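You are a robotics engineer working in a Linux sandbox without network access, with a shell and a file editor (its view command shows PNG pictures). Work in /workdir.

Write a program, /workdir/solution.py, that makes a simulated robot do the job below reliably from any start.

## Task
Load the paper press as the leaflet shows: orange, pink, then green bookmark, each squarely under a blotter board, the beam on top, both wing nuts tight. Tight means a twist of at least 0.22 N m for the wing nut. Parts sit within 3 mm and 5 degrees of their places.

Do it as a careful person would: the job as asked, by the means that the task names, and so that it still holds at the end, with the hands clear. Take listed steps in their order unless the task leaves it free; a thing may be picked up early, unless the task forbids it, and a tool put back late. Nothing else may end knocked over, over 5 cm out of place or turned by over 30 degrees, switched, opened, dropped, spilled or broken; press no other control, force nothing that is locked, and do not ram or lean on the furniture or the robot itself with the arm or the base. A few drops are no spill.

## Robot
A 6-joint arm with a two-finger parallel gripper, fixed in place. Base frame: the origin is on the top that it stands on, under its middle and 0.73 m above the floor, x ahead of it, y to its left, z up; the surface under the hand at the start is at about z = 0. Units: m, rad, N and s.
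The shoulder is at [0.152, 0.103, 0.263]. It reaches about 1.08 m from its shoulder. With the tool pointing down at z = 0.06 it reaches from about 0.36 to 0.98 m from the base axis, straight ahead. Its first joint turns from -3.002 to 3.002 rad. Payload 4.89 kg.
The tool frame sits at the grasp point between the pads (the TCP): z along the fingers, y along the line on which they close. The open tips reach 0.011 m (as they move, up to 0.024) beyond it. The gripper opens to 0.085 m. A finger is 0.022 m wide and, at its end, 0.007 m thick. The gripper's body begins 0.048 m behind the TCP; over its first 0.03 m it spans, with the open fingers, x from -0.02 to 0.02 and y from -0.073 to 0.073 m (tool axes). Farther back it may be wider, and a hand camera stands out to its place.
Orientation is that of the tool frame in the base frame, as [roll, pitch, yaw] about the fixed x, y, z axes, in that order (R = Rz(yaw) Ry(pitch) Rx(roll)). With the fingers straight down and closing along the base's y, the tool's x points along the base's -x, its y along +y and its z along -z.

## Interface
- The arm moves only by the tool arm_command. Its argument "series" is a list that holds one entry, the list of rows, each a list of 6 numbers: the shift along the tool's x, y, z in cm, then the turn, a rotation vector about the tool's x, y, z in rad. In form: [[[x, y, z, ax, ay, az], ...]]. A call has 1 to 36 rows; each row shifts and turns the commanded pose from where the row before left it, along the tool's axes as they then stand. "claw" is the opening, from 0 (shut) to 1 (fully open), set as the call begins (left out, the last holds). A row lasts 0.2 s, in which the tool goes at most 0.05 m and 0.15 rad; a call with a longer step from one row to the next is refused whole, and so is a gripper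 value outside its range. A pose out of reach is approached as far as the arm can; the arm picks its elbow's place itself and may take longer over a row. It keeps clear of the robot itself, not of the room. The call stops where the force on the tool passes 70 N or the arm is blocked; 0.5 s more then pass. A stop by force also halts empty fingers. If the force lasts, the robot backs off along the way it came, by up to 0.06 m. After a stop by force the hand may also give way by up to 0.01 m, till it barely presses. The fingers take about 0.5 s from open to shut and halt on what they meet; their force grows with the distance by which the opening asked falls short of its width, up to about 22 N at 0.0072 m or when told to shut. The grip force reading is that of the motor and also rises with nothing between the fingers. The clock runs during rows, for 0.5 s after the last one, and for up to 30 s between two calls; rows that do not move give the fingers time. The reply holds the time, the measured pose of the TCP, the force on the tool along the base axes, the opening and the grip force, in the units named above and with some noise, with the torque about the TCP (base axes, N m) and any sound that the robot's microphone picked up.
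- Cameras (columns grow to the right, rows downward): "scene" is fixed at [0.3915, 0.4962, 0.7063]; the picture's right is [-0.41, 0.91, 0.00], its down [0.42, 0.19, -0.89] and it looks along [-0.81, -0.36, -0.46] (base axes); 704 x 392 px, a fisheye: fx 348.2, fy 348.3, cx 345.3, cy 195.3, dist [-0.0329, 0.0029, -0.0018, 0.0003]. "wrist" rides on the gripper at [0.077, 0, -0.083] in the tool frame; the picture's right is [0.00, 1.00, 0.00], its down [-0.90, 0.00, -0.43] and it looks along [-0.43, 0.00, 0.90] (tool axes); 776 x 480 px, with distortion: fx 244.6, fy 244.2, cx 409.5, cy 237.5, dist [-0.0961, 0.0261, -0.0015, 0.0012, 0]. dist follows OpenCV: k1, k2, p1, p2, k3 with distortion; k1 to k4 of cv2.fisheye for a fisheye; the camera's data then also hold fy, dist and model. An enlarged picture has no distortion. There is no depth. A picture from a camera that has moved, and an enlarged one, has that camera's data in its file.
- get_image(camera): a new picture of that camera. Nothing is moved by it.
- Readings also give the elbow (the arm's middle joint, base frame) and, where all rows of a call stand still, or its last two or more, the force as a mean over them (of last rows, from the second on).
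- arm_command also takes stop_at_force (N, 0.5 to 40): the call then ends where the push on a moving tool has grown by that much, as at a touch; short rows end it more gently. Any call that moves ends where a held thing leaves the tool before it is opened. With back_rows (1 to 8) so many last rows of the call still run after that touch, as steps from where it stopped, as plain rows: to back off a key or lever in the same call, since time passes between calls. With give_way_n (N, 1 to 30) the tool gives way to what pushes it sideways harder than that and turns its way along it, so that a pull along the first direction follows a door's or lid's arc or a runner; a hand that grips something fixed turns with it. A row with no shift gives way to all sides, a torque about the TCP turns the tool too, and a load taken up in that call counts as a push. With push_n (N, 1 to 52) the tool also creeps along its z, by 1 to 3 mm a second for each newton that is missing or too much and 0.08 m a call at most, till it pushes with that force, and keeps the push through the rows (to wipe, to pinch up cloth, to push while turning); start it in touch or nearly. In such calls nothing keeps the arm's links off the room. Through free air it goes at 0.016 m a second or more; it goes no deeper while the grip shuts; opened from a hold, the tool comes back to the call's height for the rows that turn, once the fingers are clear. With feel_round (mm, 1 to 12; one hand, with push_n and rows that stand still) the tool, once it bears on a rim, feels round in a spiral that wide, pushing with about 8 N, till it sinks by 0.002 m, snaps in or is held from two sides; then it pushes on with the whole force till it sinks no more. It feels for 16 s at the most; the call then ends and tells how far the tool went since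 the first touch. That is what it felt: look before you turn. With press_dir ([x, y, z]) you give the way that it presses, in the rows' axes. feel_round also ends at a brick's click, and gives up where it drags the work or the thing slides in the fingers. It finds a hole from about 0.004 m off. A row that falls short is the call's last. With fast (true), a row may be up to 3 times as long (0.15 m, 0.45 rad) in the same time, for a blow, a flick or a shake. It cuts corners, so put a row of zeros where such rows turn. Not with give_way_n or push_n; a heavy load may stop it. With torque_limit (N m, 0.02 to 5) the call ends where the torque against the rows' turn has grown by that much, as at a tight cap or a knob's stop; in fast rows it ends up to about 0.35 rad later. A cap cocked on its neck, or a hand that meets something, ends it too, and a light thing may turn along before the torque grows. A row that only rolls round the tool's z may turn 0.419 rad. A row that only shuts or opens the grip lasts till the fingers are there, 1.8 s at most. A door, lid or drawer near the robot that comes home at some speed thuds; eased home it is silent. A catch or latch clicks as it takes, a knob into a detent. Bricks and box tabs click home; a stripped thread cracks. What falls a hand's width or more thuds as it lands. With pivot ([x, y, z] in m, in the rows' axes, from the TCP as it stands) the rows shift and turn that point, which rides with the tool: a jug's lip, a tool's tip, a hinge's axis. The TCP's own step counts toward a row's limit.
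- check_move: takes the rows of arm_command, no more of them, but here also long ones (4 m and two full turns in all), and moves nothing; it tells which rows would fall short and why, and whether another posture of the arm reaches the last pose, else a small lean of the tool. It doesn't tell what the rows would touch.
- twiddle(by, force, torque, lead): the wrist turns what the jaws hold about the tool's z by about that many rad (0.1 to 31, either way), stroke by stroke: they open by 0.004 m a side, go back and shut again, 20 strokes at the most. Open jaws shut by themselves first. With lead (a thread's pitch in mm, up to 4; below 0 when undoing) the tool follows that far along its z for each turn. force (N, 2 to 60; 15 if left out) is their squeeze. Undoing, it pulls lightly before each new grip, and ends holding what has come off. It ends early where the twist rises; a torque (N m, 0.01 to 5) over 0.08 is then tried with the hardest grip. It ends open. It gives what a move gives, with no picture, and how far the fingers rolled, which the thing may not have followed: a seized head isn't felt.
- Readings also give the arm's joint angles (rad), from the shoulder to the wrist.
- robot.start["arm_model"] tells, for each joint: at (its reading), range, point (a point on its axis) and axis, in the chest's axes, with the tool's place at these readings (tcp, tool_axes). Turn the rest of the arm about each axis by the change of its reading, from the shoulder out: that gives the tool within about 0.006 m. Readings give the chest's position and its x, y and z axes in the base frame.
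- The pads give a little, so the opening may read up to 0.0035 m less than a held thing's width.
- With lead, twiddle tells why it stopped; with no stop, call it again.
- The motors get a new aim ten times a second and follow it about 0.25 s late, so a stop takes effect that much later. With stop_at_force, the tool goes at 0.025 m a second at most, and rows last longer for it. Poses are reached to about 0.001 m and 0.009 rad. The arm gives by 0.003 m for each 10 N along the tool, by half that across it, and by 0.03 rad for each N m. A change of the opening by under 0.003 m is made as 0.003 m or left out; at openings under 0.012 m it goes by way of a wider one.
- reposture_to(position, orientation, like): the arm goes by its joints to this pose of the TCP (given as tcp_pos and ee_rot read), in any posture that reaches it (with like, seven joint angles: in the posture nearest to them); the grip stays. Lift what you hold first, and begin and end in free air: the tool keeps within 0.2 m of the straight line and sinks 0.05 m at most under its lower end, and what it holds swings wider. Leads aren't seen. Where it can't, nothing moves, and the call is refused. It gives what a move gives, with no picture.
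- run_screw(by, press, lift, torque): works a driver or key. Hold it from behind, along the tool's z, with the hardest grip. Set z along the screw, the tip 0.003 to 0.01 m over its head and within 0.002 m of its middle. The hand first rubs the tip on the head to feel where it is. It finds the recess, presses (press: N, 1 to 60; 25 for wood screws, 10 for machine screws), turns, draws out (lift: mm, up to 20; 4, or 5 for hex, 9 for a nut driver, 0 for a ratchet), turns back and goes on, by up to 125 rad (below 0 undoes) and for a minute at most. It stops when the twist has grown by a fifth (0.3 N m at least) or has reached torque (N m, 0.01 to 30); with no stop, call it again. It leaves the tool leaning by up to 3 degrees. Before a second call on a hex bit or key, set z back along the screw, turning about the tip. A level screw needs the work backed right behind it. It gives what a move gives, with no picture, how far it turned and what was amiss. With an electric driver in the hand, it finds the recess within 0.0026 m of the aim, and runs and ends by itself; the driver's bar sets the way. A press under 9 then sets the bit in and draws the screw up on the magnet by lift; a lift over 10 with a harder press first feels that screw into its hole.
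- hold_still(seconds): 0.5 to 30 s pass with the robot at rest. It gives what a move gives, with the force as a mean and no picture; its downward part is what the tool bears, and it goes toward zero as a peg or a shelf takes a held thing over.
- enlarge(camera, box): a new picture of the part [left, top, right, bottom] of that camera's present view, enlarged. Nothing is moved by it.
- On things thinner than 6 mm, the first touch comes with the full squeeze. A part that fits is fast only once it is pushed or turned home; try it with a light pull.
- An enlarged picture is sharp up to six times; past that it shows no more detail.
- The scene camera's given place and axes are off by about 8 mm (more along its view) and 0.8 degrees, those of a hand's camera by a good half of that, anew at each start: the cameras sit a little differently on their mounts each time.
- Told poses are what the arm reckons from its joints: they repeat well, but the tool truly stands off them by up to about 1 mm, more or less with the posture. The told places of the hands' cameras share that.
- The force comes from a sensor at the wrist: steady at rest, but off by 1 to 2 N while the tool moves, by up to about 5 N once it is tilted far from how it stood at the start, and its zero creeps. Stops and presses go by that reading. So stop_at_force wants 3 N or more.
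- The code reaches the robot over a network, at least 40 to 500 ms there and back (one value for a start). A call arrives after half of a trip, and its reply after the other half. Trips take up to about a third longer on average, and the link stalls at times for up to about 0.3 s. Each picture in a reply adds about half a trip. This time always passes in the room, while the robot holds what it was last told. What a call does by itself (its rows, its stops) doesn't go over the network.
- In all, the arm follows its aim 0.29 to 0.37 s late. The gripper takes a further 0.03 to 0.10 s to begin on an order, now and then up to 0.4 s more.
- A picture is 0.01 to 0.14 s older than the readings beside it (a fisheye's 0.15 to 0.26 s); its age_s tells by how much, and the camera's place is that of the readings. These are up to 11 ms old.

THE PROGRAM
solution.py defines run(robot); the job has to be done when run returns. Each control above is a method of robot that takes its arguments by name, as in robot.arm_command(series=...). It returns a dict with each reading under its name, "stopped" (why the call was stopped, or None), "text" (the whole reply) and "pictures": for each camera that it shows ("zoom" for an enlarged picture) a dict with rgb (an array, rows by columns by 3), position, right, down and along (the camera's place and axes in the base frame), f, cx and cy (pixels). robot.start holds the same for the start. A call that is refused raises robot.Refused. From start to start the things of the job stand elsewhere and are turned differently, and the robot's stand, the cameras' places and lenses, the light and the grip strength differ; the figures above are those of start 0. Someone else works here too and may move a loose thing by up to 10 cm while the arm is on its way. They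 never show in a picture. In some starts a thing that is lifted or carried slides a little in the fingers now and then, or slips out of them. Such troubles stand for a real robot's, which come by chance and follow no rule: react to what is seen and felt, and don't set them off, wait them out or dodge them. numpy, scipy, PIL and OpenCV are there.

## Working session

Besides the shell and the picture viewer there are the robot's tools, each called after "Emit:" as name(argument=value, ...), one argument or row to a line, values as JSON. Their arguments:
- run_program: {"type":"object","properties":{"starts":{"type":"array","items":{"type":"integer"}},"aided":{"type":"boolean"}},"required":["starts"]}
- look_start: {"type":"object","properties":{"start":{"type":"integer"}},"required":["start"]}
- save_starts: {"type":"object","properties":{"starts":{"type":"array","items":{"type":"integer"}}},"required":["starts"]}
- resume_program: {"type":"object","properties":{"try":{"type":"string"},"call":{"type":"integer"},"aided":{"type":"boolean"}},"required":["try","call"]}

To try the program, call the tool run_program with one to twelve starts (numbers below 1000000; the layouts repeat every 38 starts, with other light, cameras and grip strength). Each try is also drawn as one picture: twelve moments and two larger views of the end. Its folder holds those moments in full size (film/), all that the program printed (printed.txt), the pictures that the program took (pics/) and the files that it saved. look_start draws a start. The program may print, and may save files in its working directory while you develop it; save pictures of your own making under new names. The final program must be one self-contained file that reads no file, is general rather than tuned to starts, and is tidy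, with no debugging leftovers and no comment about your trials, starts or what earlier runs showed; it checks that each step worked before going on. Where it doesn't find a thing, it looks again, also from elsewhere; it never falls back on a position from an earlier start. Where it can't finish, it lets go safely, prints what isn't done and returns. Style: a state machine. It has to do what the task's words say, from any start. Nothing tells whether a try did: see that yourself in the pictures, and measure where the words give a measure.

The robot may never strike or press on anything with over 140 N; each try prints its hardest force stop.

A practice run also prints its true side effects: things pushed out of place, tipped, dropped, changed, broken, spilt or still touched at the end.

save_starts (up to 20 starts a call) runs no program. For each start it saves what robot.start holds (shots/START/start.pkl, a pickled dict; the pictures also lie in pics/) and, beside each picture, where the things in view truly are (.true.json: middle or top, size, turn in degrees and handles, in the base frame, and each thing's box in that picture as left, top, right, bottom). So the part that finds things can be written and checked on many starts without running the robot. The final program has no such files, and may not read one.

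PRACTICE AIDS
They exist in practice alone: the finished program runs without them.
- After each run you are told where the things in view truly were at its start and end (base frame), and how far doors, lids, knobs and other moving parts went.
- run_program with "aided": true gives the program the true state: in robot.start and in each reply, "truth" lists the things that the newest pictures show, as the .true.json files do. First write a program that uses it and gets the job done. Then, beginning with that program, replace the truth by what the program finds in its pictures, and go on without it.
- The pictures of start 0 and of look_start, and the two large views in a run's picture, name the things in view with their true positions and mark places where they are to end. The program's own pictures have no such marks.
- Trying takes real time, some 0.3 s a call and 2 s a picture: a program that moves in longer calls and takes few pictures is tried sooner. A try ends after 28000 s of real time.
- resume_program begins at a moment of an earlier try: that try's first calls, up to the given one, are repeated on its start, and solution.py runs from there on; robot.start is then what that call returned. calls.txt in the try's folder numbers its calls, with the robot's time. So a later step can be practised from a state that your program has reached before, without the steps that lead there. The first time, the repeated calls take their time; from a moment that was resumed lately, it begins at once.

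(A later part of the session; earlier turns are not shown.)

```bash
cd /workdir && cat dev/trace.py dev/lg.sh dev/show.py dev/lib.py dev/sub.py dev/x_pinch.py dev/x_set.py; python tab.py; ls runs | tail -5; ls runs/025_start7 | head -30
```

```text
# ---- dev tracing (not part of the final program)
import pickle as _pk, time as _t, traceback as _tb
_LOG=open('log.txt','w'); _SHOTS=[]
np.set_printoptions(precision=2,suppress=True,linewidth=200)
def _log(*a): print(*a,file=_LOG,flush=True)
def _fr(f): return '(%.1f %.1f %.1f|%.1f %.1f %.1f)'%(*(f[:3,3]*1e3),*np.degrees(rotvec_of(f[:3,:3] if f[2,2]>-.2 else f[:3,:3]@np.diag([1.,-1,-1]))))
def _sh(v):
    if isinstance(v,np.ndarray) and v.shape==(4,4): return _fr(v)
    if isinstance(v,(float,np.floating)): return '%.4f'%v
    if isinstance(v,(list,tuple)): return '['+' '.join(_sh(x) for x in v[:6])+']'
    if isinstance(v,Fit): return 'Fit%s s%.2f seen%.2f %s'%(_fr(v.frame),v.score,v.seen,v.sides)
    if isinstance(v,np.ndarray) and v.shape==(3,): return str(np.round(v*1e3))
    if callable(v): return getattr(v,'__name__','fn')
    return str(v)[:60] if isinstance(v,(str,int,bool,np.ndarray,np.bool_,type(None))) else type(v).__name__
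_note=Arm.note; _N=[0,0.]
def _note2(s,r):
    _note(s,r); _N[1]=r['time_s']
    extra=[l for l in r['text'].split('\n') if l.split(':')[0] not in ('time_s','tcp_pos','ee_rot','ft_force','wrist_torque','gripper_width','grip_force','joint angles','elbow','chest position','chest axes',"joints allow a turn about the tool's z of")]
    _log('      #%d t%.1f %s w%.1f g%.1f F%s Tz%.3f q6 %.2f %s'%(_N[0],r['time_s'],_fr(s.tool),s.opening*1e3,s.squeeze,s.force,s.torque[2],s.roll,' / '.join(extra)))
Arm.note=_note2
_vo=Arm.view_of
def _vo2(s,r):
    v=_vo(s,r); p=r['pictures'].get('zoom') or r['pictures']['wrist']; v.index=len(_SHOTS)
    _SHOTS.append(dict(pic={**p,'rgb':cv2.imencode('.png',np.asarray(p['rgb']))[1]},tool=s.tool.copy(),w=s.opening,mount=s.camera.mount.copy(),cast=s.camera.cast.copy(),offset=s.camera.offset.copy(),truth=r.get('truth'),call=_N[0]))
    _log('      #%d picture %d'%(_N[0],v.index)); return v
Arm.view_of=_vo2
def _wrap(owner,name):
    f=getattr(owner,name) if not isinstance(owner,dict) else owner[name]
    def g(*a,**k):
        if not isinstance(owner,dict) and name not in _QUIET: _log('>',name,*[_sh(x) for x in a[1:]])
        t0=_t.process_time()
        try: r=f(*a,**k)
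        except Setback as e: _log('  !',name,'SETBACK',e); raise
        x=''
        if name=='measure_held': x=_fr(a[0].held)
        if name=='take_nut': g_=a[0].grip; x='tips %s stands %s span %.4f %s'%(g_.by_tips,g_.stands_it,g_.span,_fr(g_.tool))
        if name=='check_press': x=_fr(a[0].press)
        _log('  <',name,_sh(r),x,'(%.1fs)'%(_t.process_time()-t0)); return r
    g.__name__=name
    if isinstance(owner,dict): owner[name]=g
    else: setattr(owner,name,g)
_QUIET=('measure_held','check_press','press_is_unchanged','is_seated','brass_seen')
for _n,_f in list(vars(Job).items()):
    if callable(_f) and not _n.startswith('_') and _n not in ('seat','press_points','sightings','is_loose','grips_for','hover','overview','obstacles','stud','over_stud','press_boxes','fit_press','is_untried','is_wanted','choose','parking_poses','let_go'): _wrap(Job,_n)
for _n in ('find_parts','calibrate','find_nut','fit_nut','brass_spots'): _wrap(globals(),_n)
class _Count:
    def __init__(s,r): s._r=r; s.start=r.start; s.Refused=r.Refused
    def __getattr__(s,n):
        def f(**k): _N[0]+=1; return getattr(s._r,n)(**k)
        return f
def _freeze(o):
    if isinstance(o,(Job,Arm,Camera,View,NutGrip)):
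        d={k:_freeze(v) for k,v in vars(o).items() if k not in ('robot','overviews','rgb','hidden') and not (k=='camera' and isinstance(o,View)) and not callable(v)}
        return ('OBJ',type(o).__name__,d)
    return copy.deepcopy(o)
def _thaw(o):
    if isinstance(o,tuple) and len(o)==3 and isinstance(o[0],str) and o[0]=='OBJ':
        x=object.__new__(globals()[o[1]]); x.__dict__.update({k:_thaw(v) for k,v in o[2].items()}); return x
    return o
_STATES=[]; _RESUME=globals().get('_RESUME'); _JOB=[]
_init=Job.__init__
def _init2(s,robot):
    _JOB.append(s)
    if _RESUME is None: return _init(s,robot)
    class _NoArm:
        def __init__(s,r): pass
    A=globals()['Arm']; globals()['Arm']=_NoArm; _init(s,robot); globals()['Arm']=A
    s.__dict__.update(_thaw(_RESUME[2]).__dict__); a=s.arm; a.robot=robot; a.first_view.camera=a.camera; a.first_view.rgb=np.zeros((480,776,3)); _N[0]=_RESUME[0]
    first=getattr(s,_RESUME[1])
    def once():
        del s.choose; return first
    s.choose=once
Job.__init__=_init2
def _state(name):
    f=getattr(Job,name)
    def g(s):
        _STATES.append((_N[0],name,_freeze(s))); _log('== STATE',name,'at call',_N[0]); return f(s)
    g.__name__=name; setattr(Job,name,g)
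for _n in list(vars(Job)):
    if _n.split('_')[0] in ('find','take','lay','park','start','finish','recover','drag','screw','tighten','put') or _n=='check_layer': _state(_n)
_run=run
def run(robot):
    try: _run(_Count(robot))
    except Exception: _log(_tb.format_exc()); print(_tb.format_exc()[-500:])
    finally:
        _pk.dump(_SHOTS,open('shots.pkl','wb')); _pk.dump(_STATES,open('states.pkl','wb'))
#!/bin/bash
# lg.sh RUN from to [all] : log between two calls
awk -v a=$2 -v b=$3 -v all=$4 '{ if (match($0,/^ +#[0-9]+/)) { n=substr($0,RSTART,RLENGTH); gsub(/[ #]/,"",n); n+=0; isn=1 } else isn=0; if (n>=a && n<=b && (all!="" || !isn || $0 ~ /stopped|reach|heard|picture/)) print }' /workdir/runs/$1*/log.txt | sed 's/the force on the tool changed by as much as was asked.*/FORCE/; s/; the commanded pose.*//; s/ mean force.*//; s/^ \+/ /' | cut -c1-200
exec(open('/workdir/dev/lib.py').read())
V=shots(sys.argv[1]); I=[int(i) for i in sys.argv[4:]]
mont([V[i].rgb for i in I],int(sys.argv[2]),'/workdir/pics/m.png',float(sys.argv[3]),I)
import sys,glob,pickle,time
sys.path.insert(0,'/workdir/dev')
for _f in sorted(glob.glob('/workdir/src/*.py')): exec(compile(open(_f).read(),_f,'exec'))
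from mont import mont,pic
np.set_printoptions(precision=2,suppress=True,linewidth=170)
def mkview(r,cam): return View(pic(r),cam,pose(*r['tool']),r.get('w',.085))
def draw(view,fits,scale=1):
    im=cv2.resize(np.clip(view.rgb,0,255).astype(np.uint8),None,fx=scale,fy=scale)
    for f in fits:
        for m in f.matches:
            if m.view is view:
                u=view.project(apply(f.frame,m.points));ag=m.agree(f.frame)
                for p,a,v in zip(u,ag,m.visible): cv2.circle(im,tuple(np.round((p+.5)*scale-.5).astype(int)),1,(0,255,0) if a else (255,0,0) if v else (0,0,255),-1)
    return im
def data():
    for f in sorted(glob.glob('/workdir/runs/012_*/shots.pkl')): yield int(f.split('start')[1].split('/')[0]),pickle.load(open(f,'rb'))
NAME={'press base':'base','blotter board':'board','press beam':'beam','beam rest':'beam rest','orange bookmark':'orange','pink bookmark':'pink','green bookmark':'green'}
def truth(T,kind):
    return [flat_pose([*t['centre'][:2],{'base':.03,'beam rest':.008}.get(kind,t['foot_top_z'][1])],np.radians(t['yaw'])) for t in T if NAME.get(t['name'])==kind]
def shots(run):
    """views of a traced run"""
    S=pickle.load(open(glob.glob(f'/workdir/runs/{run}')[0]+'/shots.pkl','rb')); out=[]
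    for s in S:
        cam=Camera(); cam.mount,cam.cast,cam.offset=s['mount'],s['cast'],s.get('offset',np.zeros(3))
        v=View({**s['pic'],'rgb':cv2.imdecode(s['pic']['rgb'],1)},cam,s['tool'],s['w']); v.truth=s['truth']; v.call=s['call']; v.w=s['w']; out.append(v)
    return out
def F6(x,y,z,a,b,c): return pose(np.array([x,y,z])/1e3,turn(np.radians([a,b,c])))
def sub(p,*pairs):
    p='/workdir/'+p; s=open(p).read()
    for a,b in pairs:
        assert a in s,'MISSING: '+a
        s=s.replace(a,b)
    open(p,'w').write(s)
def between(p,a,b,new):
    """replace from marker a up to (not incl.) marker b"""
    p='/workdir/'+p; s=open(p).read(); i=s.index(a); j=s.index(b,i) if b else len(s)
    open(p,'w').write(s[:i]+new+s[j:])
def _lay(self):
    arm=self.arm
    spot=flat_pose((0.06,-0.70,0.002),np.pi/2)
    arm.travel(shifted(spot,.006*Z)@inverse(self.held)); arm.feel(spot@inverse(self.held),3.5,.002)
    arm.grip(.058); arm.move(shifted(arm.tool,.02*Z))
    def low(): return (apply(arm.tool,[(x,0,finger_reach(arm.opening)) for x in (-.011,.011)])[:,2].min())*1e3
    def rep(t): print(' %s w%.1f g%.1f z%.1f F%.1f'%(t,arm.opening*1e3,arm.squeeze,low(),arm.force[2]),end=';')
    for lean,push,closes in ((-.5,0,(.051,.047)),(-.8,0,(.051,.047)),(-.8,12,(.051,.047)),(-1.1,0,(.051,.047)),(-1.1,10,(.051,.047))):
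        self.part=self.inspect('orange',spot); spot=self.part.copy(); spot[2,3]=.002
        g=spot@pose((0,0,-.002+.011*abs(np.sin(lean))),pointing_down(0,lean))@pose((0,0,-finger_reach(.055)))
        arm.come_to(g,.055,.005); arm.feel(shifted(g,-.003*Z),3.5,.002)
        print(lean,push,end=''); rep('touch')
        if push: arm.command([(*(arm.tool[2,:3]*-push*.0003),0,0,0),STILL]); rep('push')
        for c in closes: arm.grip(c); rep('close')
        here=arm.tool
        arm.zoom(apply(arm.tool,box_corners((-.015,-.04,0),(.015,.04,.025))))
        ok=arm.go(shifted(here,.016*Z),step=.003) and arm.go(shifted(here,(0.04,0,.016)),shifted(here,(0,0,.016)),step=.04)
        rep('LIFT'); print()
        arm.go(shifted(here,.002*Z),step=.005); arm.grip(.06); arm.move(shifted(arm.tool,.02*Z))
    return None
Job.lay_part=_lay
_turn=Job.turn_nut
def _turn2(self,index,most,step,play=0.0,**o):
    if self.tight in (1,2):
        while self.arm.roll<2.7:
            if _turn(self,index,.2,.05,min(play,.2),torque_limit=.45) or self.arm.torque[2]>.4: return True
            play-=min(play,.2)
        return False
    return _turn(self,index,most,step,play,**o)
Job.turn_nut=_turn2
TIGHTENING = ((1, 0.15), (0, 0.3), (1, 0.4), (0, 0.4), (1, 0.4), (0,.6), (1,.6))
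_fin=Job.finish
def _finish(self):
    _fin(self)
    for s in STUDS: self.inspect_nut(apply(self.press,s))
Job.finish=_finish
== 0 [0.5525, -0.258, 0.2765]
   board 208,-827 -88|board 289,-825 -88|board 371,-822 -88|green 222,-288 -78|orange 302,-271 -78|pink 383,-254 -78|base 251,-547 -87|beam 416,-512 -85|leaflet 570,-558 -91|nut 90,-628 -162 t90|nut 352,-668 -85 t90
== 1 [0.4103, -0.2311, 0.2817]
   board 227,-818 -87|board 309,-814 -87|board 391,-811 -87|green 235,-266 -94|orange 317,-272 -94|orange t-shirt 301,53 0|pink 399,-278 -94|base 241,-544 -92|beam 415,-530 -90|leaflet 556,-534 -89|shirt basket 310,50 0|nut 117,-386 -23 t90|nut 144,-603 -23 t90
== 2 [0.4142, -0.2478, 0.3082]
   board 215,-817 -83|board 296,-808 -83|board 378,-798 -83|green 210,-278 -91|orange 292,-280 -91|orange t-shirt 301,53 0|pink 374,-281 -91|base 245,-530 -90|beam 415,-530 -90|leaflet 560,-551 -91|shirt basket 310,50 0|nut 302,-628 91 t90|nut 333,-402 52 t90
== 3 [0.1142, -0.6241, 0.258]
   board 227,-846 -79|board 308,-831 -79|board 388,-816 -79|green 216,-289 -77|orange 296,-270 -77|pink 376,-251 -77|base 246,-530 -87|beam 415,-530 -90|nut 131,-556 4 t90|nut 351,-439 69 t90
== 4 [0.1833, -0.567, 0.3039]
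   board 214,-861 -95|board 296,-869 -95|board 377,-877 -95|green 222,-311 -103|orange 302,-330 -103|pink 381,-349 -103|base 241,-599 -90|beam 415,-580 -90|leaflet 571,-580 -91|nut 152,-652 -65 t90|nut 314,-588 103 t90
== 5 [-0.1775, -0.7554, 0.2766]
   board 224,-803 -82|board 305,-792 -82|board 386,-781 -82|green 210,-277 -87|orange 292,-273 -87|pink 374,-270 -87|base 245,-530 -90|beam 415,-530 -90|nut 159,-495 18 t90|nut 316,-472 -80 t90
== 6 [0.038, -0.4678, 0.3492]
   board 241,-762 -92|board 323,-765 -92|board 405,-768 -92|green 238,-229 -98|orange 319,-240 -98|pink 400,-251 -98|base 245,-480 -90|beam 415,-480 -90|nut 119,-385 102 t90|nut 340,-585 150 t90
== 7 [0.4291, -0.2309, 0.3095]
   board 237,-819 -94|board 319,-824 -94|board 401,-830 -94|green 237,-274 -90|orange 319,-274 -90|orange t-shirt 301,53 0|pink 401,-274 -90|base 245,-530 -90|beam 415,-530 -90|leaflet 562,-530 -89|shirt basket 310,50 0|nut 38,-641 144 t90|nut 118,-581 132 t90
== 8 [0.3964, -0.4065, 0.3124]
   board 234,-772 -92|board 316,-774 -92|board 398,-777 -92|green 242,-237 -86|orange 324,-231 -86|pink 406,-224 -86|base 248,-485 -92|beam 415,-480 -90|leaflet 568,-453 -92|nut 111,-535 155 t90|nut 338,-615 -55 t90
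== 9 [0.2439, -0.4982, 0.2971]
   board 237,-793 -96|board 319,-802 -96|board 400,-811 -96|green 207,-289 -87|orange 289,-285 -87|pink 371,-280 -87|base 245,-530 -90|beam 417,-509 -87|leaflet 565,-519 -91|nut 137,-475 -80 t90|nut 324,-525 121 t90
== 10 [0.3348, -0.3258, 0.2591]
   board 208,-797 -101|board 288,-813 -101|board 369,-829 -101|green 233,-280 -88|orange 315,-277 -88|orange t-shirt 301,53 0|pink 397,-274 -88|base 245,-530 -90|beam 415,-530 -90|leaflet 557,-526 -90|shirt basket 310,50 0|nut 332,-633 14 t90|nut 360,-385 4 t90
== 11 [0.172, -0.4208, 0.3412]
   board 219,-728 -86|board 301,-722 -86|board 383,-716 -86|green 212,-166 -95|orange 294,-173 -95|pink 376,-181 -95|base 256,-440 -89|beam 419,-428 -87|nut 70,-492 -33 t90|nut 135,-447 53 t90
== 12 [0.4575, -0.1925, 0.3206]
   board 245,-715 -89|board 327,-714 -89|board 409,-713 -89|green 208,-191 -86|orange 290,-186 -86|pink 372,-181 -86|base 245,-430 -90|beam 415,-430 -90|leaflet 565,-413 -90|nut 113,-503 173 t90|nut 337,-570 -174
== 13 [0.5868, -0.2057, 0.3061]
   board 239,-741 -89|board 321,-739 -89|board 403,-737 -89|green 220,-227 -85|orange 302,-220 -85|pink 383,-213 -85|base 249,-483 -91|beam 416,-467 -92|leaflet 566,-497 -92|nut 347,-541 91 t90|nut 355,-464 -107 t90
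== 14 [0.5267, -0.2486, 0.2679]
   board 212,-873 -95|board 294,-880 -95|board 375,-886 -95|green 227,-330 -94|orange 309,-336 -94|orange t-shirt 301,3 0|pink 390,-342 -94|base 245,-598 -89|beam 415,-580 -90|leaflet 564,-570 -92|shirt basket 310,0 0|nut 352,-552 70 t90|nut 357,-630 -90
== 15 [-0.1922, -0.7519, 0.3061]
   board 234,-808 -88|board 316,-805 -88|board 397,-802 -88|green 220,-271 -92|orange 301,-274 -92|pink 383,-278 -92|base 245,-530 -90|beam 419,-530 -95|nut 127,-700 166 t90|nut 337,-544 -89 t90
== 16 [-0.0071, -0.4738, 0.324]
   board 234,-731 -91|board 316,-732 -91|board 398,-733 -91|green 240,-189 -88|orange 322,-186 -88|pink 404,-183 -88|base 245,-430 -90|beam 416,-446 -95|nut 139,-496 -105 t90|nut 147,-394 -32 t90
== 17 [0.0311, -0.5939, 0.2779]
   board 221,-819 -93|board 303,-824 -93|board 385,-829 -93|green 234,-293 -86|orange 316,-288 -86|pink 398,-282 -86|base 240,-555 -90|beam 415,-530 -90|nut 33,-631 10 t90|nut 136,-619 -132 t90
== 18 [0.1419, -0.5655, 0.3238]
   board 229,-819 -88|board 311,-817 -88|board 393,-814 -88|green 233,-285 -90|orange 315,-285 -90|pink 397,-285 -90|base 245,-530 -90|beam 417,-520 -88|nut 145,-359 -20 t90|nut 319,-608 -130 t90
== 19 [0.3123, -0.4551, 0.3351]
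   board 234,-825 -93|board 316,-829 -93|board 398,-833 -93|green 216,-261 -99|orange 297,-274 -99|pink 378,-287 -99|base 245,-530 -90|beam 415,-530 -90|leaflet 564,-547 -89|nut 340,-396 -19|nut 358,-557 69 t90
== 20 [-0.1181, -0.7674, 0.2656]
   board 231,-796 -91|board 313,-798 -91|board 395,-799 -91|green 210,-296 -82|orange 291,-285 -82|pink 372,-274 -82|base 245,-530 -90|beam 415,-530 -90|nut 107,-638 -21 t90|nut 324,-654 58 t90
== 21 [0.3118, -0.4484, 0.3286]
   board 204,-816 -83|board 286,-806 -83|board 367,-796 -83|green 239,-268 -99|orange 320,-281 -99|pink 401,-293 -99|base 245,-530 -90|beam 417,-532 -95|leaflet 567,-517 -90|nut 93,-585 -79 t90|nut 326,-473 153 t90
== 22 [0.3955, -0.2951, 0.2972]
   board 242,-771 -87|board 324,-766 -87|board 405,-761 -87|green 216,-212 -97|orange 297,-221 -97|pink 379,-231 -97|base 245,-480 -90|beam 415,-480 -90|leaflet 572,-453 -90|nut 5,-611 -46 t90|nut 335,-368 121 t90
== 23 [0.1678, -0.4287, 0.3026]
   board 220,-831 -88|board 302,-827 -88|board 384,-824 -88|green 237,-282 -85|orange 319,-275 -85|pink 401,-268 -85|base 245,-530 -90|beam 416,-555 -88|nut 328,-414 -26 t90|nut 343,-626 80 t90
== 24 [-0.0385, -0.5592, 0.2772]
   board 233,-805 -90|board 315,-805 -90|board 397,-806 -90|green 217,-284 -86|orange 299,-278 -86|pink 381,-272 -86|base 254,-546 -87|beam 415,-530 -90|nut 149,-434 1 t90|nut 356,-648 -97 t90
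== 25 [-0.1545, -0.7601, 0.3234]
   board 208,-815 -91|board 290,-817 -91|board 372,-819 -91|green 216,-289 -88|orange 298,-286 -88|pink 380,-283 -88|base 250,-553 -95|beam 415,-530 -90|nut 337,-488 72 t90|nut 367,-400 86 t90
== 26 [0.3568, -0.3996, 0.248]
   board 240,-857 -86|board 321,-852 -86|board 403,-847 -86|green 226,-295 -110|orange 303,-323 -110|pink 380,-351 -110|base 251,-594 -92|beam 415,-580 -90|leaflet 563,-605 -90|nut 344,-542 -86 t90|nut 352,-655 14 t90
== 27 [0.4307, -0.3895, 0.2904]
   board 210,-835 -82|board 291,-824 -82|board 373,-813 -82|green 235,-289 -89|orange 317,-288 -89|pink 399,-287 -89|base 249,-551 -97|beam 415,-530 -90|leaflet 566,-537 -93|nut 349,-409 -153 t90|nut 355,-623 -21 t90
== 28 [0.3867, -0.4491, 0.3135]
   board 234,-861 -83|board 315,-851 -83|board 396,-841 -83|green 235,-309 -98|orange 317,-320 -98|pink 398,-331 -98|base 245,-580 -90|beam 415,-580 -90|leaflet 570,-588 -91|nut 144,-535 -141 t90|nut 313,-676 -120 t122
== 29 [-0.1424, -0.7628, 0.2529]
   board 222,-815 -94|board 304,-820 -94|board 386,-826 -94|green 231,-265 -98|orange 312,-277 -98|pink 393,-288 -98|base 243,-551 -89|beam 415,-530 -90|nut 124,-731 89 t90|nut 346,-527 -158 t90
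== 30 [0.0844, -0.5047, 0.2535]
   board 206,-858 -84|board 288,-849 -84|board 369,-840 -84|green 224,-326 -92|orange 306,-330 -92|pink 388,-333 -92|base 245,-580 -90|beam 415,-580 -90|nut 135,-507 35 t90|nut 346,-445 -156 t90
== 31 [0.1229, -0.4385, 0.3532]
   board 222,-791 -82|board 303,-779 -82|board 384,-768 -82|green 239,-230 -91|orange 320,-232 -91|pink 402,-234 -91|base 240,-482 -93|beam 415,-480 -90|nut 329,-622 167 t90|nut 346,-377 -165 t90
== 32 [0.3063, -0.3403, 0.2622]
   board 235,-866 -91|board 317,-867 -91|board 399,-869 -91|green 244,-303 -103|orange 324,-321 -103|orange t-shirt 301,3 0|pink 404,-339 -103|base 245,-580 -90|beam 416,-601 -97|leaflet 570,-550 -90|shirt basket 310,0 0|nut 141,-697 119 t90|nut 329,-710 93 t90
== 33 [0.1929, -0.4381, 0.2805]
   board 213,-833 -82|board 295,-822 -82|board 376,-810 -82|green 217,-275 -90|orange 299,-275 -90|pink 381,-274 -90|base 245,-530 -90|beam 415,-530 -90|leaflet 566,-542 -89|nut 155,-439 -146 t90|nut 324,-411 91 t90
== 34 [0.3139, -0.3261, 0.2561]
   board 248,-741 -88|board 330,-738 -88|board 412,-736 -88|green 240,-228 -91|orange 322,-229 -91|pink 404,-231 -91|base 245,-480 -90|beam 415,-480 -90|leaflet 572,-463 -91|nut 136,-402 100 t90|nut 341,-504 -72 t90
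== 35 [0.4827, -0.3639, 0.3529]
   board 242,-865 -91|board 324,-867 -91|board 406,-869 -91|green 233,-335 -90|orange 315,-335 -90|pink 397,-335 -90|base 242,-595 -87|beam 420,-552 -92|leaflet 572,-582 -91|nut 134,-627 -30 t90|nut 142,-496 143 t90
== 36 [-0.2161, -0.7453, 0.2266]
   board 237,-828 -89|board 319,-826 -89|board 401,-825 -89|green 233,-285 -90|orange 315,-285 -90|pink 397,-285 -90|base 265,-533 -91|beam 417,-546 -92|nut 140,-465 -93 t90|nut 165,-569 123 t90
== 37 [0.348, -0.3453, 0.2954]
   board 241,-725 -96|board 323,-734 -96|board 404,-743 -96|green 210,-199 -83|orange 291,-189 -83|pink 373,-179 -83|base 258,-431 -87|beam 415,-430 -90|leaflet 575,-418 -89|nut 104,-558 17 t90|nut 357,-380 -90
('beam rest', (0.24, 0.11, 0.016))
('blotter board', (0.226, 0.056, 0.008))
('blotter rest', (0.2, 0.24, 0.016))
('bookmark rest', (0.15, 0.24, 0.016))
('green bookmark', (0.15, 0.05, 0.002))
('orange bookmark', (0.15, 0.05, 0.002))
('orange t-shirt', ())
('pink bookmark', (0.15, 0.05, 0.002))
('press base', (0.25, 0.09, 0.092))
('press beam', (0.23, 0.044, 0.018))
('press leaflet', (0.42, 0.193, 0.265))
('shirt basket', (0.3, 0.23, 0.085))
('wing nut', (0.041, 0.018, 0.022))
027_start7
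028_start7
029_start7
030_start7
031_start7
calls.txt
film
film.png
log.txt
pics
printed.txt
shots.pkl
solution.py
states.pkl
```

View /workdir/start0/pics/000_scene.png

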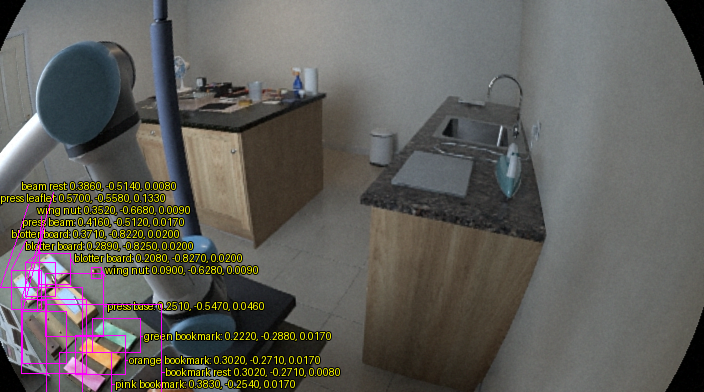

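View /workdir/start0/pics/000_wrist.png

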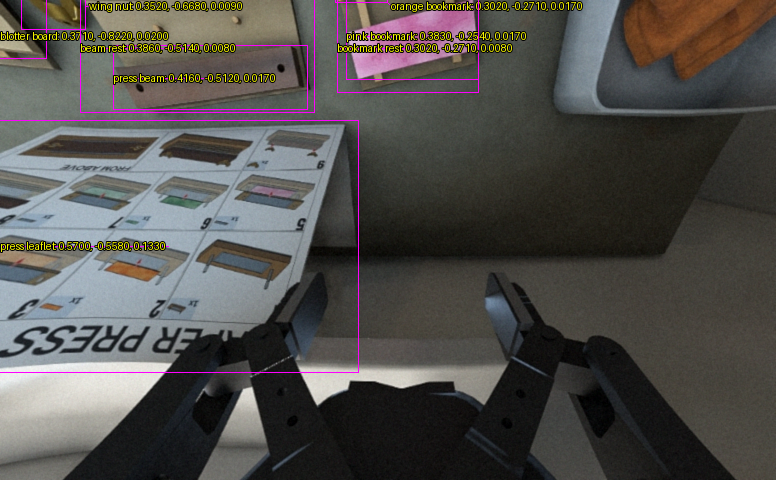

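```bash
cd /workdir && ls runs; grep -l "left the tool" runs/*/log.txt; for f in $(grep -l "left the tool" runs/*/log.txt); do echo "=== $f"; grep -B4 "left the tool" $f | cut -c1-170; done | head -120
```

```text
002_start1
004_start0
005_start0
006_start0
007_start10
007_start2
007_start28
008_start12
008_start13
008_start14
008_start19
008_start22
008_start23
008_start25
008_start3
008_start31
008_start32
008_start37
008_start6
009_start11
010_start11
011_start11
012_start11
012_start12
012_start14
012_start19
012_start2
012_start23
012_start25
012_start28
013_start0
013_start11
014_start0
014_start11
015_start5
016_start11
016_start14
016_start5
017_start5
018_start11
018_start14
018_start5
019_start11
020_start11
020_start28
021_start1
021_start7
022_start7
023_start7
024_start7
025_start7
026_start7
027_start7
028_start7
029_start7
030_start7
031_start7
runs/014_start0/log.txt
runs/016_start14/log.txt
runs/018_start14/log.txt
runs/018_start5/log.txt
runs/020_start11/log.txt
runs/020_start28/log.txt
runs/026_start7/log.txt
runs/027_start7/log.txt
runs/029_start7/log.txt
runs/030_start7/log.txt
=== runs/014_start0/log.txt
      #51 t79.0 (288.8 -824.4 145.7|0.2 -0.0 92.2) w56.0 g21.3 F[-0.7  0.2 -1.1] Tz0.010 q6 0.07 
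  < take_part lay_part  (0.0s)
> lay_part
> check_press
      #52 t81.3 (155.7 -593.2 166.7|-0.6 0.2 92.6) w0.0 g18.0 F[ 0.   0.  -0.4] Tz-0.010 q6 -0.11 stopped in row 9: the held thing left the tool; the commanded pose is no
  ! check_press SETBACK a move was stopped: stopped in row 9: the held thing left the tool; the commanded pose is now the measured one
  ! lay_part SETBACK a move was stopped: stopped in row 9: the held thing left the tool; the commanded pose is now the measured one
--
    self.move(*over, target, **options)
    ~~~~~~~~~^^^^^^^^^^^^^^^^^^^^^^^^^^
  File "solution.py", line 733, in move
    raise Setback(f"a move was stopped: {self.stopped}")
<run_path>.Setback: a move was stopped: stopped in row 9: the held thing left the tool; the commanded pose is now the measured one
=== runs/016_start14/log.txt
      #50 t85.1 (209.8 -865.9 146.1|0.1 -0.3 85.2) w56.0 g26.1 F[ 0.9  0.  -0.3] Tz-0.020 q6 0.10 
  < take_part lay_part  (0.0s)
> lay_part
> check_press
      #51 t87.8 (139.9 -611.2 139.8|-0.1 0.1 90.9) w0.0 g21.7 F[0.7 0.1 0.1] Tz0.010 q6 -0.10 heard: thud / stopped in row 9: the held thing left the tool; the commanded 
  ! check_press SETBACK stopped in row 9: the held thing left the tool
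  ! lay_part SETBACK stopped in row 9: the held thing left the tool
--
    self.move(*over, target, **options)
    ~~~~~~~~~^^^^^^^^^^^^^^^^^^^^^^^^^^
  File "solution.py", line 743, in move
    raise Setback(self.stopped.split(";")[0])
<run_path>.Setback: stopped in row 9: the held thing left the tool
=== runs/018_start14/log.txt
      #96 t147.8 (285.1 -852.7 137.1|0.4 0.1 85.0) w66.5 g0.1 F[ 0.5 -0.1  0.3] Tz-0.010 q6 0.19 
      #97 t149.6 (291.9 -879.3 51.6|-0.1 -0.2 85.5) w66.5 g0.0 F[ 0.6 -0.5  1.3] Tz0.010 q6 0.19 
      #98 t151.4 (292.6 -879.4 35.8|-0.1 -0.2 85.5) w66.5 g0.2 F[0.5 0.2 0.6] Tz0.010 q6 0.19 
      #99 t152.9 (292.7 -879.5 36.1|-0.2 -0.2 85.2) w56.0 g25.8 F[ 0.4 -0.1  0.2] Tz-0.010 q6 0.19 mean force: [0.67, 0.19, 0.59]
      #100 t154.6 (292.8 -879.5 55.7|-0.2 -0.2 85.2) w8.5 g3.6 F[ 0.8  0.2 -0.3] Tz-0.010 q6 0.19 stopped in row 4: the held thing left the tool; the commanded pose is no
  ! take_part SETBACK stopped in row 4: the held thing left the tool
=== runs/018_start5/log.txt
      #112 t211.2 (209.3 -275.7 46.8|0.0 0.0 92.3) w60.1 g0.0 F[-0.1 -0.2  0.7] Tz0.030 q6 0.01 
      #113 t213.3 (209.6 -277.3 34.1|-0.0 -0.0 92.8) w60.1 g0.2 F[-0.3 -0.4  0.9] Tz0.040 q6 0.01 
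      #114 t215.3 (209.6 -277.3 34.1|-0.0 -0.0 92.8) w50.0 g9.5 F[-0.1 -0.2  1. ] Tz0.030 q6 0.01 mean force: [-0.11, -0.35, 0.9]
      #115 t217.3 (209.4 -277.2 54.2|-0.0 -0.0 92.8) w50.0 g9.9 F[-0.2 -0.3  0. ] Tz-0.010 q6 0.01 
      #116 t219.4 (209.3 -276.6 144.0|-0.0 -0.0 92.8) w46.1 g0.1 F[ 0.  -0.3  0.2] Tz0.000 q6 0.01 stopped in row 5: the held thing left the tool; the commanded pose is n
  ! take_part SETBACK stopped in row 5: the held thing left the tool
=== runs/020_start11/log.txt
      #227 t348.4 (255.5 -439.6 80.6|-0.3 -0.1 90.5) w60.5 g0.0 F[0.1 0.1 0.3] Tz0.010 q6 0.13 
      #228 t349.6 (255.5 -439.6 80.6|-0.3 -0.1 90.5) w60.5 g0.1 F[-0.3  0.4  0.4] Tz0.000 q6 0.13 
      #229 t351.4 (254.5 -438.2 67.5|0.1 0.3 90.5) w60.5 g0.1 F[0.1 0.2 0.1] Tz0.020 q6 0.13 
      #230 t353.0 (255.0 -438.7 70.7|0.2 0.6 90.5) w48.4 g7.9 F[1.7 0.3 8.7] Tz-0.010 q6 0.13 mean force: [1.67, 0.56, 7.12]
      #231 t354.3 (254.8 -438.7 87.3|-0.0 0.3 90.5) w45.3 g0.1 F[ 0.2 -0.1 -0.4] Tz0.000 q6 0.13 stopped in row 4: the held thing left the tool; the commanded pose is now
  ! take_part SETBACK stopped in row 4: the held thing left the tool
=== runs/020_start28/log.txt
      #59 t107.8 (55.4 -600.7 44.4|-0.0 -0.0 68.6) w49.2 g0.0 F[-0.5 -0.5  0.1] Tz0.020 q6 0.14 
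      #60 t110.0 (55.1 -600.5 22.0|-0.1 0.1 68.6) w49.2 g0.1 F[-0.1  0.5  0.4] Tz0.030 q6 0.14 
      #61 t111.5 (55.0 -600.4 22.4|-0.0 -0.0 68.6) w41.3 g29.1 F[-0.5 -0.1  3.1] Tz0.030 q6 0.14 mean force: [-0.3, 0.33, 2.38]
      #62 t113.0 (54.9 -601.1 42.4|-0.0 -0.0 68.6) w41.3 g28.4 F[ 0.   0.2 -0.4] Tz0.000 q6 0.14 
      #63 t114.4 (55.0 -600.8 112.8|-0.0 -0.0 68.6) w0.0 g23.4 F[-0.1 -0.1 -0.4] Tz-0.010 q6 0.14 stopped in row 4: the held thing left the tool; the commanded pose is no
  ! take_nut SETBACK stopped in row 4: the held thing left the tool
--
  < follow_press True (246.0 -580.4 29.6|0.0 0.0 90.1) (0.0s)
  < check_press View  (0.1s)
      #185 picture 55
  < measure_held 0.0011 (0.1 1.1 16.2|0.2 0.1 -0.1) (0.1s)
      #186 t315.2 (244.2 -580.2 129.5|-0.2 0.2 90.0) w45.2 g0.1 F[-0.6 -0.2  0.9] Tz0.000 q6 0.09 stopped in row 5: the held thing left the tool; the commanded pose is no
  ! lay_part SETBACK stopped in row 5: the held thing left the tool
=== runs/026_start7/log.txt
      #384 t681.9 (242.6 -627.4 125.2|0.1 0.1 89.7) w40.8 g40.8 F[0.1 0.  0.5] Tz0.040 q6 0.08 
      #385 t683.5 (242.4 -627.3 121.9|0.1 0.1 89.7) w40.8 g40.0 F[0.5 0.3 1. ] Tz0.050 q6 0.08 stopped in row 4: the force on the tool changed by as much as was asked; th
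      #386 t685.8 (242.8 -627.8 121.8|-0.1 0.0 135.5) w40.8 g40.8 F[0.3 0.2 4.8] Tz0.050 q6 -0.72 
      #387 t688.2 (243.1 -627.3 119.3|-0.3 -0.3 89.9) w40.8 g40.6 F[ 2.5 -0.5  0. ] Tz0.030 q6 0.08 
      #388 t690.8 (242.8 -626.6 113.4|-0.1 0.1 135.8) w16.8 g41.8 F[0.3 0.9 0.3] Tz0.020 q6 -0.72 stopped in row 7: the held thing left the tool; the commanded pose is no
=== runs/027_start7/log.txt
      #468 t910.3 (243.7 -626.8 106.5|-0.3 -0.1 162.6) w52.4 g0.2 F[0.6 0.  0.5] Tz0.050 q6 -1.19 mean force: [0.32, -0.01, 0.44]
      #469 t911.6 (243.7 -626.8 106.5|-0.3 -0.1 162.1) w52.4 g0.0 F[0.4 0.3 0.4] Tz0.040 q6 -1.18 
      #470 t912.9 (243.7 -626.8 106.5|-0.3 -0.1 162.1) w52.4 g0.1 F[0.5 0.1 0.3] Tz0.050 q6 -1.18 
      #471 t914.6 (243.5 -627.0 106.7|-0.3 0.0 162.1) w40.8 g41.7 F[0.7 0.4 1.4] Tz0.050 q6 -1.18 mean force: [0.44, 0.21, 1.18]
      #472 t918.5 (243.6 -626.5 107.3|0.1 0.1 132.6) w17.2 g41.5 F[0.4 0.1 2.8] Tz-0.020 q6 -0.67 stopped in row 14: the held thing left the tool; the commanded pose is n
  ! stroke SETBACK stopped in row 14: the held thing left the tool
  ! tighten SETBACK stopped in row 14: the held thing left the tool
=== runs/029_start7/log.txt
      #123 t241.6 (128.5 -360.5 24.5|0.0 0.0 89.9) w58.0 g0.0 F[0.2 0.6 0.4] Tz0.020 q6 -0.18 
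      #124 t243.5 (128.7 -360.5 19.4|0.0 0.0 89.9) w58.0 g0.0 F[ 0.4 -0.2  1.5] Tz0.010 q6 -0.18 stopped in row 5: the force on the tool changed by as much as was asked; 
      #125 t244.8 (128.6 -360.6 20.3|0.0 0.0 89.9) w58.0 g0.0 F[0.5 0.  0.6] Tz0.020 q6 -0.18 
      #126 t246.8 (128.2 -360.9 23.4|-0.1 0.1 89.5) w44.9 g2.9 F[1.1 1.6 9.5] Tz0.010 q6 -0.18 mean force: [0.75, 1.36, 8.16]
      #127 t248.2 (128.1 -360.7 30.4|-0.1 0.1 89.5) w47.2 g0.0 F[0.4 0.2 0.1] Tz0.010 q6 -0.18 stopped in row 4: the held thing left the tool; the commanded pose is now t
--
      #161 t302.4 (129.3 -359.5 24.4|0.2 -0.0 89.1) w58.0 g0.0 F[0.2 0.3 0.3] Tz0.030 q6 -0.17 
      #162 t304.3 (129.5 -359.9 19.4|0.2 -0.0 89.1) w58.0 g0.6 F[-0.3  0.4  1.4] Tz0.020 q6 -0.17 stopped in row 6: the force on the tool changed by as much as was asked;
      #163 t305.6 (129.5 -359.9 19.3|0.1 0.1 89.1) w58.0 g0.8 F[0.1 1.1 3.9] Tz0.030 q6 -0.17 
      #164 t307.6 (129.7 -360.9 23.0|-0.1 0.1 89.1) w45.6 g3.2 F[ 0.7  2.2 13.5] Tz0.030 q6 -0.17 mean force: [0.57, 2.22, 11.95]
      #165 t309.1 (129.1 -359.9 30.5|-0.0 0.2 89.1) w45.2 g0.0 F[ 0.3  0.3 -0.3] Tz0.030 q6 -0.17 stopped in row 5: the held thing left the tool; the commanded pose is no
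=== runs/030_start7/log.txt
      #99 t196.1 (130.1 -360.1 20.0|0.0 0.0 89.9) w55.3 g0.0 F[0.4 0.2 1.4] Tz0.000 q6 -0.18 stopped in row 5: the force on the tool changed by as much as was asked; the 
      #100 t197.6 (130.2 -360.1 20.8|0.0 0.0 89.9) w51.2 g0.0 F[0.3 0.8 3.2] Tz0.020 q6 -0.18 mean force: [0.35, 0.69, 2.6]
      #101 t199.3 (129.9 -360.2 22.5|0.1 0.3 89.9) w47.6 g1.8 F[0.9 1.6 8.7] Tz0.010 q6 -0.18 mean force: [0.82, 1.64, 8.08]
      #102 picture 1
      #103 t201.3 (129.8 -359.6 30.1|-0.1 0.1 89.9) w47.2 g0.2 F[-0.2  0.2  0.4] Tz0.000 q6 -0.18 stopped in row 4: the held thing left the tool; the commanded pose is no
--
      #110 t211.7 (129.0 -359.7 24.6|-0.0 -0.0 89.9) w55.3 g0.0 F[0.1 0.1 0.7] Tz0.030 q6 -0.18 
      #111 t213.6 (129.6 -358.6 20.1|0.1 0.1 90.0) w55.3 g0.0 F[ 0.  -0.3  1.1] Tz0.020 q6 -0.18 stopped in row 5: the force on the tool changed by as much as was asked; 
      #112 t214.9 (129.6 -358.7 19.9|-0.1 0.1 90.0) w56.0 g2.4 F[ 0.3  2.4 12.8] Tz0.010 q6 -0.18 
      #113 t217.0 (129.3 -359.4 20.7|-0.1 0.1 90.0) w51.6 g3.6 F[-0.1  2.6 16.2] Tz0.010 q6 -0.18 mean force: [0.17, 2.73, 16.17]
      #114 t218.6 (129.2 -359.7 23.0|-0.1 0.1 90.0) w46.8 g0.5 F[0.9 1.6 7.1] Tz0.020 q6 -0.18 mean force: [0.75, 1.86, 17.07] / stopped in row 2: the held thing left the
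--
      #125 t235.2 (129.0 -359.3 25.6|-0.1 0.1 90.0) w54.9 g0.0 F[-0.2  0.4  0.5] Tz0.020 q6 -0.18 
      #126 t236.5 (128.2 -359.9 24.4|-0.1 0.1 90.0) w54.9 g0.0 F[0.4 0.1 0.4] Tz0.020 q6 -0.19 
      #127 t238.2 (128.6 -360.5 20.1|-0.1 0.1 90.0) w54.9 g0.3 F[0.  0.4 0.7] Tz0.000 q6 -0.19 stopped in row 5: the force on the tool changed by as much as was asked; th
      #128 t239.5 (128.5 -360.4 19.4|-0.1 0.1 90.0) w56.8 g7.5 F[ 0.5  5.4 27.5] Tz0.000 q6 -0.19 
      #129 t241.0 (127.9 -361.0 22.1|-0.0 0.2 90.0) w48.4 g0.8 F[0.4 1.3 6.8] Tz0.010 q6 -0.19 mean force: [-0.11, 5.79, 29.15] / stopped in row 1: the held thing left th
--
      #141 t259.9 (126.9 -360.0 20.0|-0.0 0.2 90.0) w54.9 g0.2 F[ 0.  -0.2  0.9] Tz0.020 q6 -0.19 stopped in row 5: the force on the tool changed by as much as was asked;
      #142 t261.8 (126.8 -360.0 19.6|-0.1 0.1 90.0) w56.0 g8.0 F[ 0.6  5.2 26.7] Tz0.000 q6 -0.19 
      #143 t263.8 (126.9 -360.5 21.3|-0.0 0.2 90.1) w48.0 g10.4 F[-0.9  5.7 31.6] Tz0.040 q6 -0.19 mean force: [-0.21, 5.84, 31.06]
      #144 picture 7
      #145 t266.4 (127.3 -360.5 27.2|-0.0 0.2 90.1) w45.6 g0.1 F[0.1 0.2 0.3] Tz0.010 q6 -0.19 stopped in row 7: the held thing left the tool; the commanded pose is now t
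```

View /workdir/runs/025_start7/film.png

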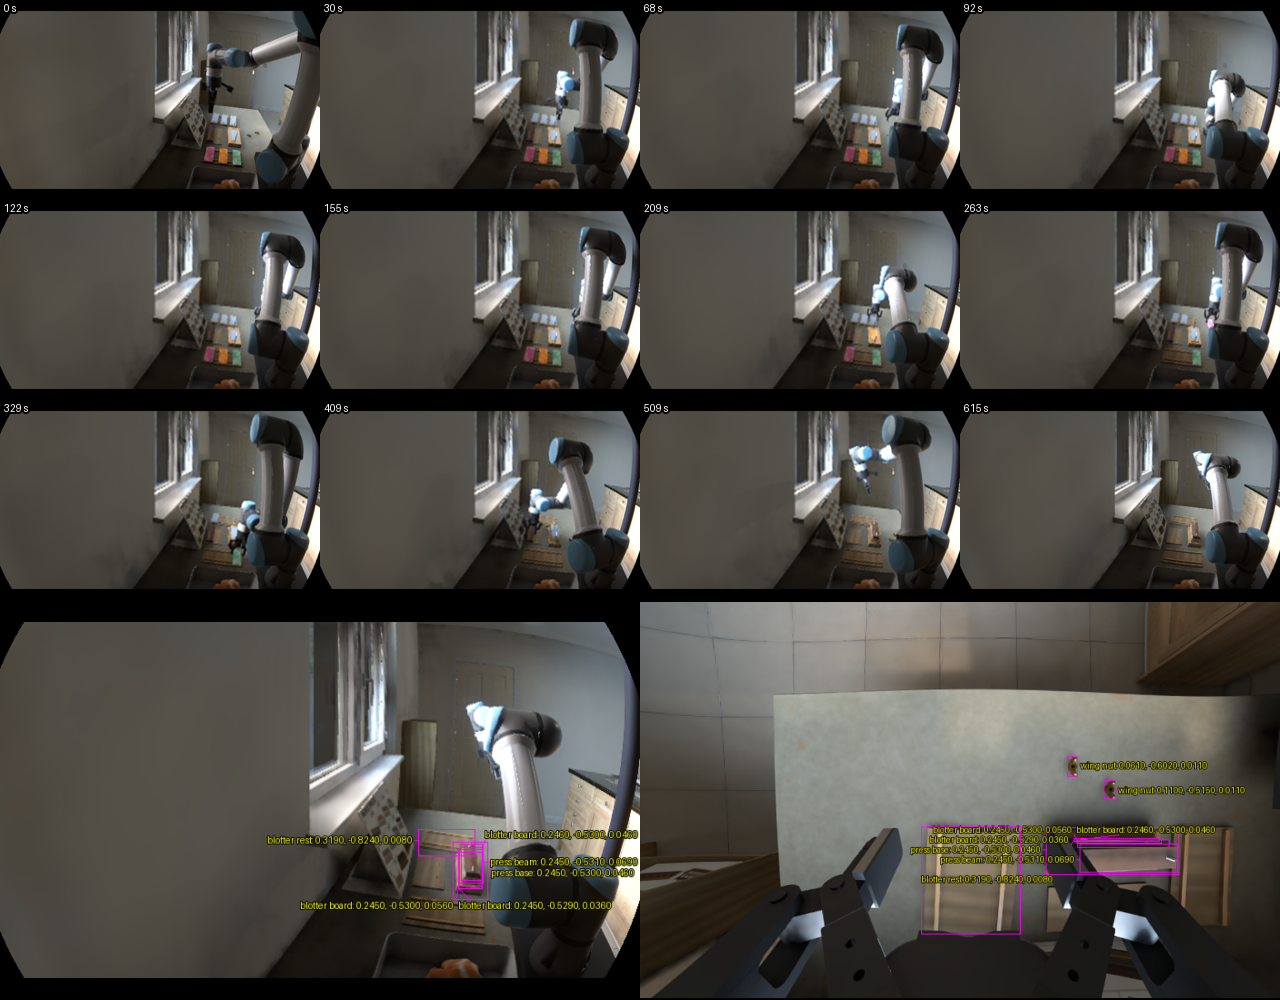

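```bash
cd /workdir && grep -n "picture\|STATE" runs/025_start7/log.txt | sed -n 1,70p | awk '{printf "%s ",$0} NR%4==0{print ""}' | sed 's/  */ /g' | cut -c1-200; python dev/show.py 025_start7 3 0.55 1 9 10 11 29 33
```

```text
2: #0 picture 0 3:== STATE find_press at call 0 8: #4 picture 1 10: #6 picture 2 
13: #8 picture 3 15: #10 picture 4 17: #12 picture 5 19: #14 picture 6 
21: #16 picture 7 23: #18 picture 8 28: #20 picture 9 30: #22 picture 10 
40: #24 picture 11 43:== STATE find_nut at call 24 49: #26 picture 12 51: #28 picture 13 
53: #30 picture 14 58:== STATE take_nut at call 30 67:== STATE park_nut at call 37 76:== STATE find_nut at call 44 
80: #46 picture 15 82: #48 picture 16 84: #50 picture 17 90:== STATE find_nut at call 50 
93: #52 picture 18 98: #54 picture 19 100: #56 picture 20 102: #58 picture 21 
107:== STATE take_nut at call 58 116:== STATE park_nut at call 65 125:== STATE find_nut at call 72 129: #74 picture 22 
131: #76 picture 23 133: #78 picture 24 139:== STATE find_part at call 78 142: #80 picture 25 
146: #82 picture 26 149:== STATE take_part at call 82 158:== STATE lay_part at call 89 161: #91 picture 27 
163: #92 picture 28 171: #98 picture 29 178:== STATE check_layer at call 101 181: #103 picture 30 
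185:== STATE find_part at call 103 190: #105 picture 31 193:== STATE take_part at call 105 202:== STATE lay_part at call 112 
205: #114 picture 32 207: #115 picture 33 212: #118 picture 34 216: #120 picture 35 
223:== STATE check_layer at call 124 226: #126 picture 36 230:== STATE find_part at call 126 234: #128 picture 37 
238: #130 picture 38 241:== STATE take_part at call 130 251:== STATE lay_part at call 138 254: #140 picture 39 
256: #141 picture 40 261: #144 picture 41 268:== STATE check_layer at call 147 271: #149 picture 42 
275:== STATE find_part at call 149 280: #151 picture 43 281: #152 picture 44 284: #154 picture 45 
287:== STATE take_part at call 154 296:== STATE lay_part at call 161 
```

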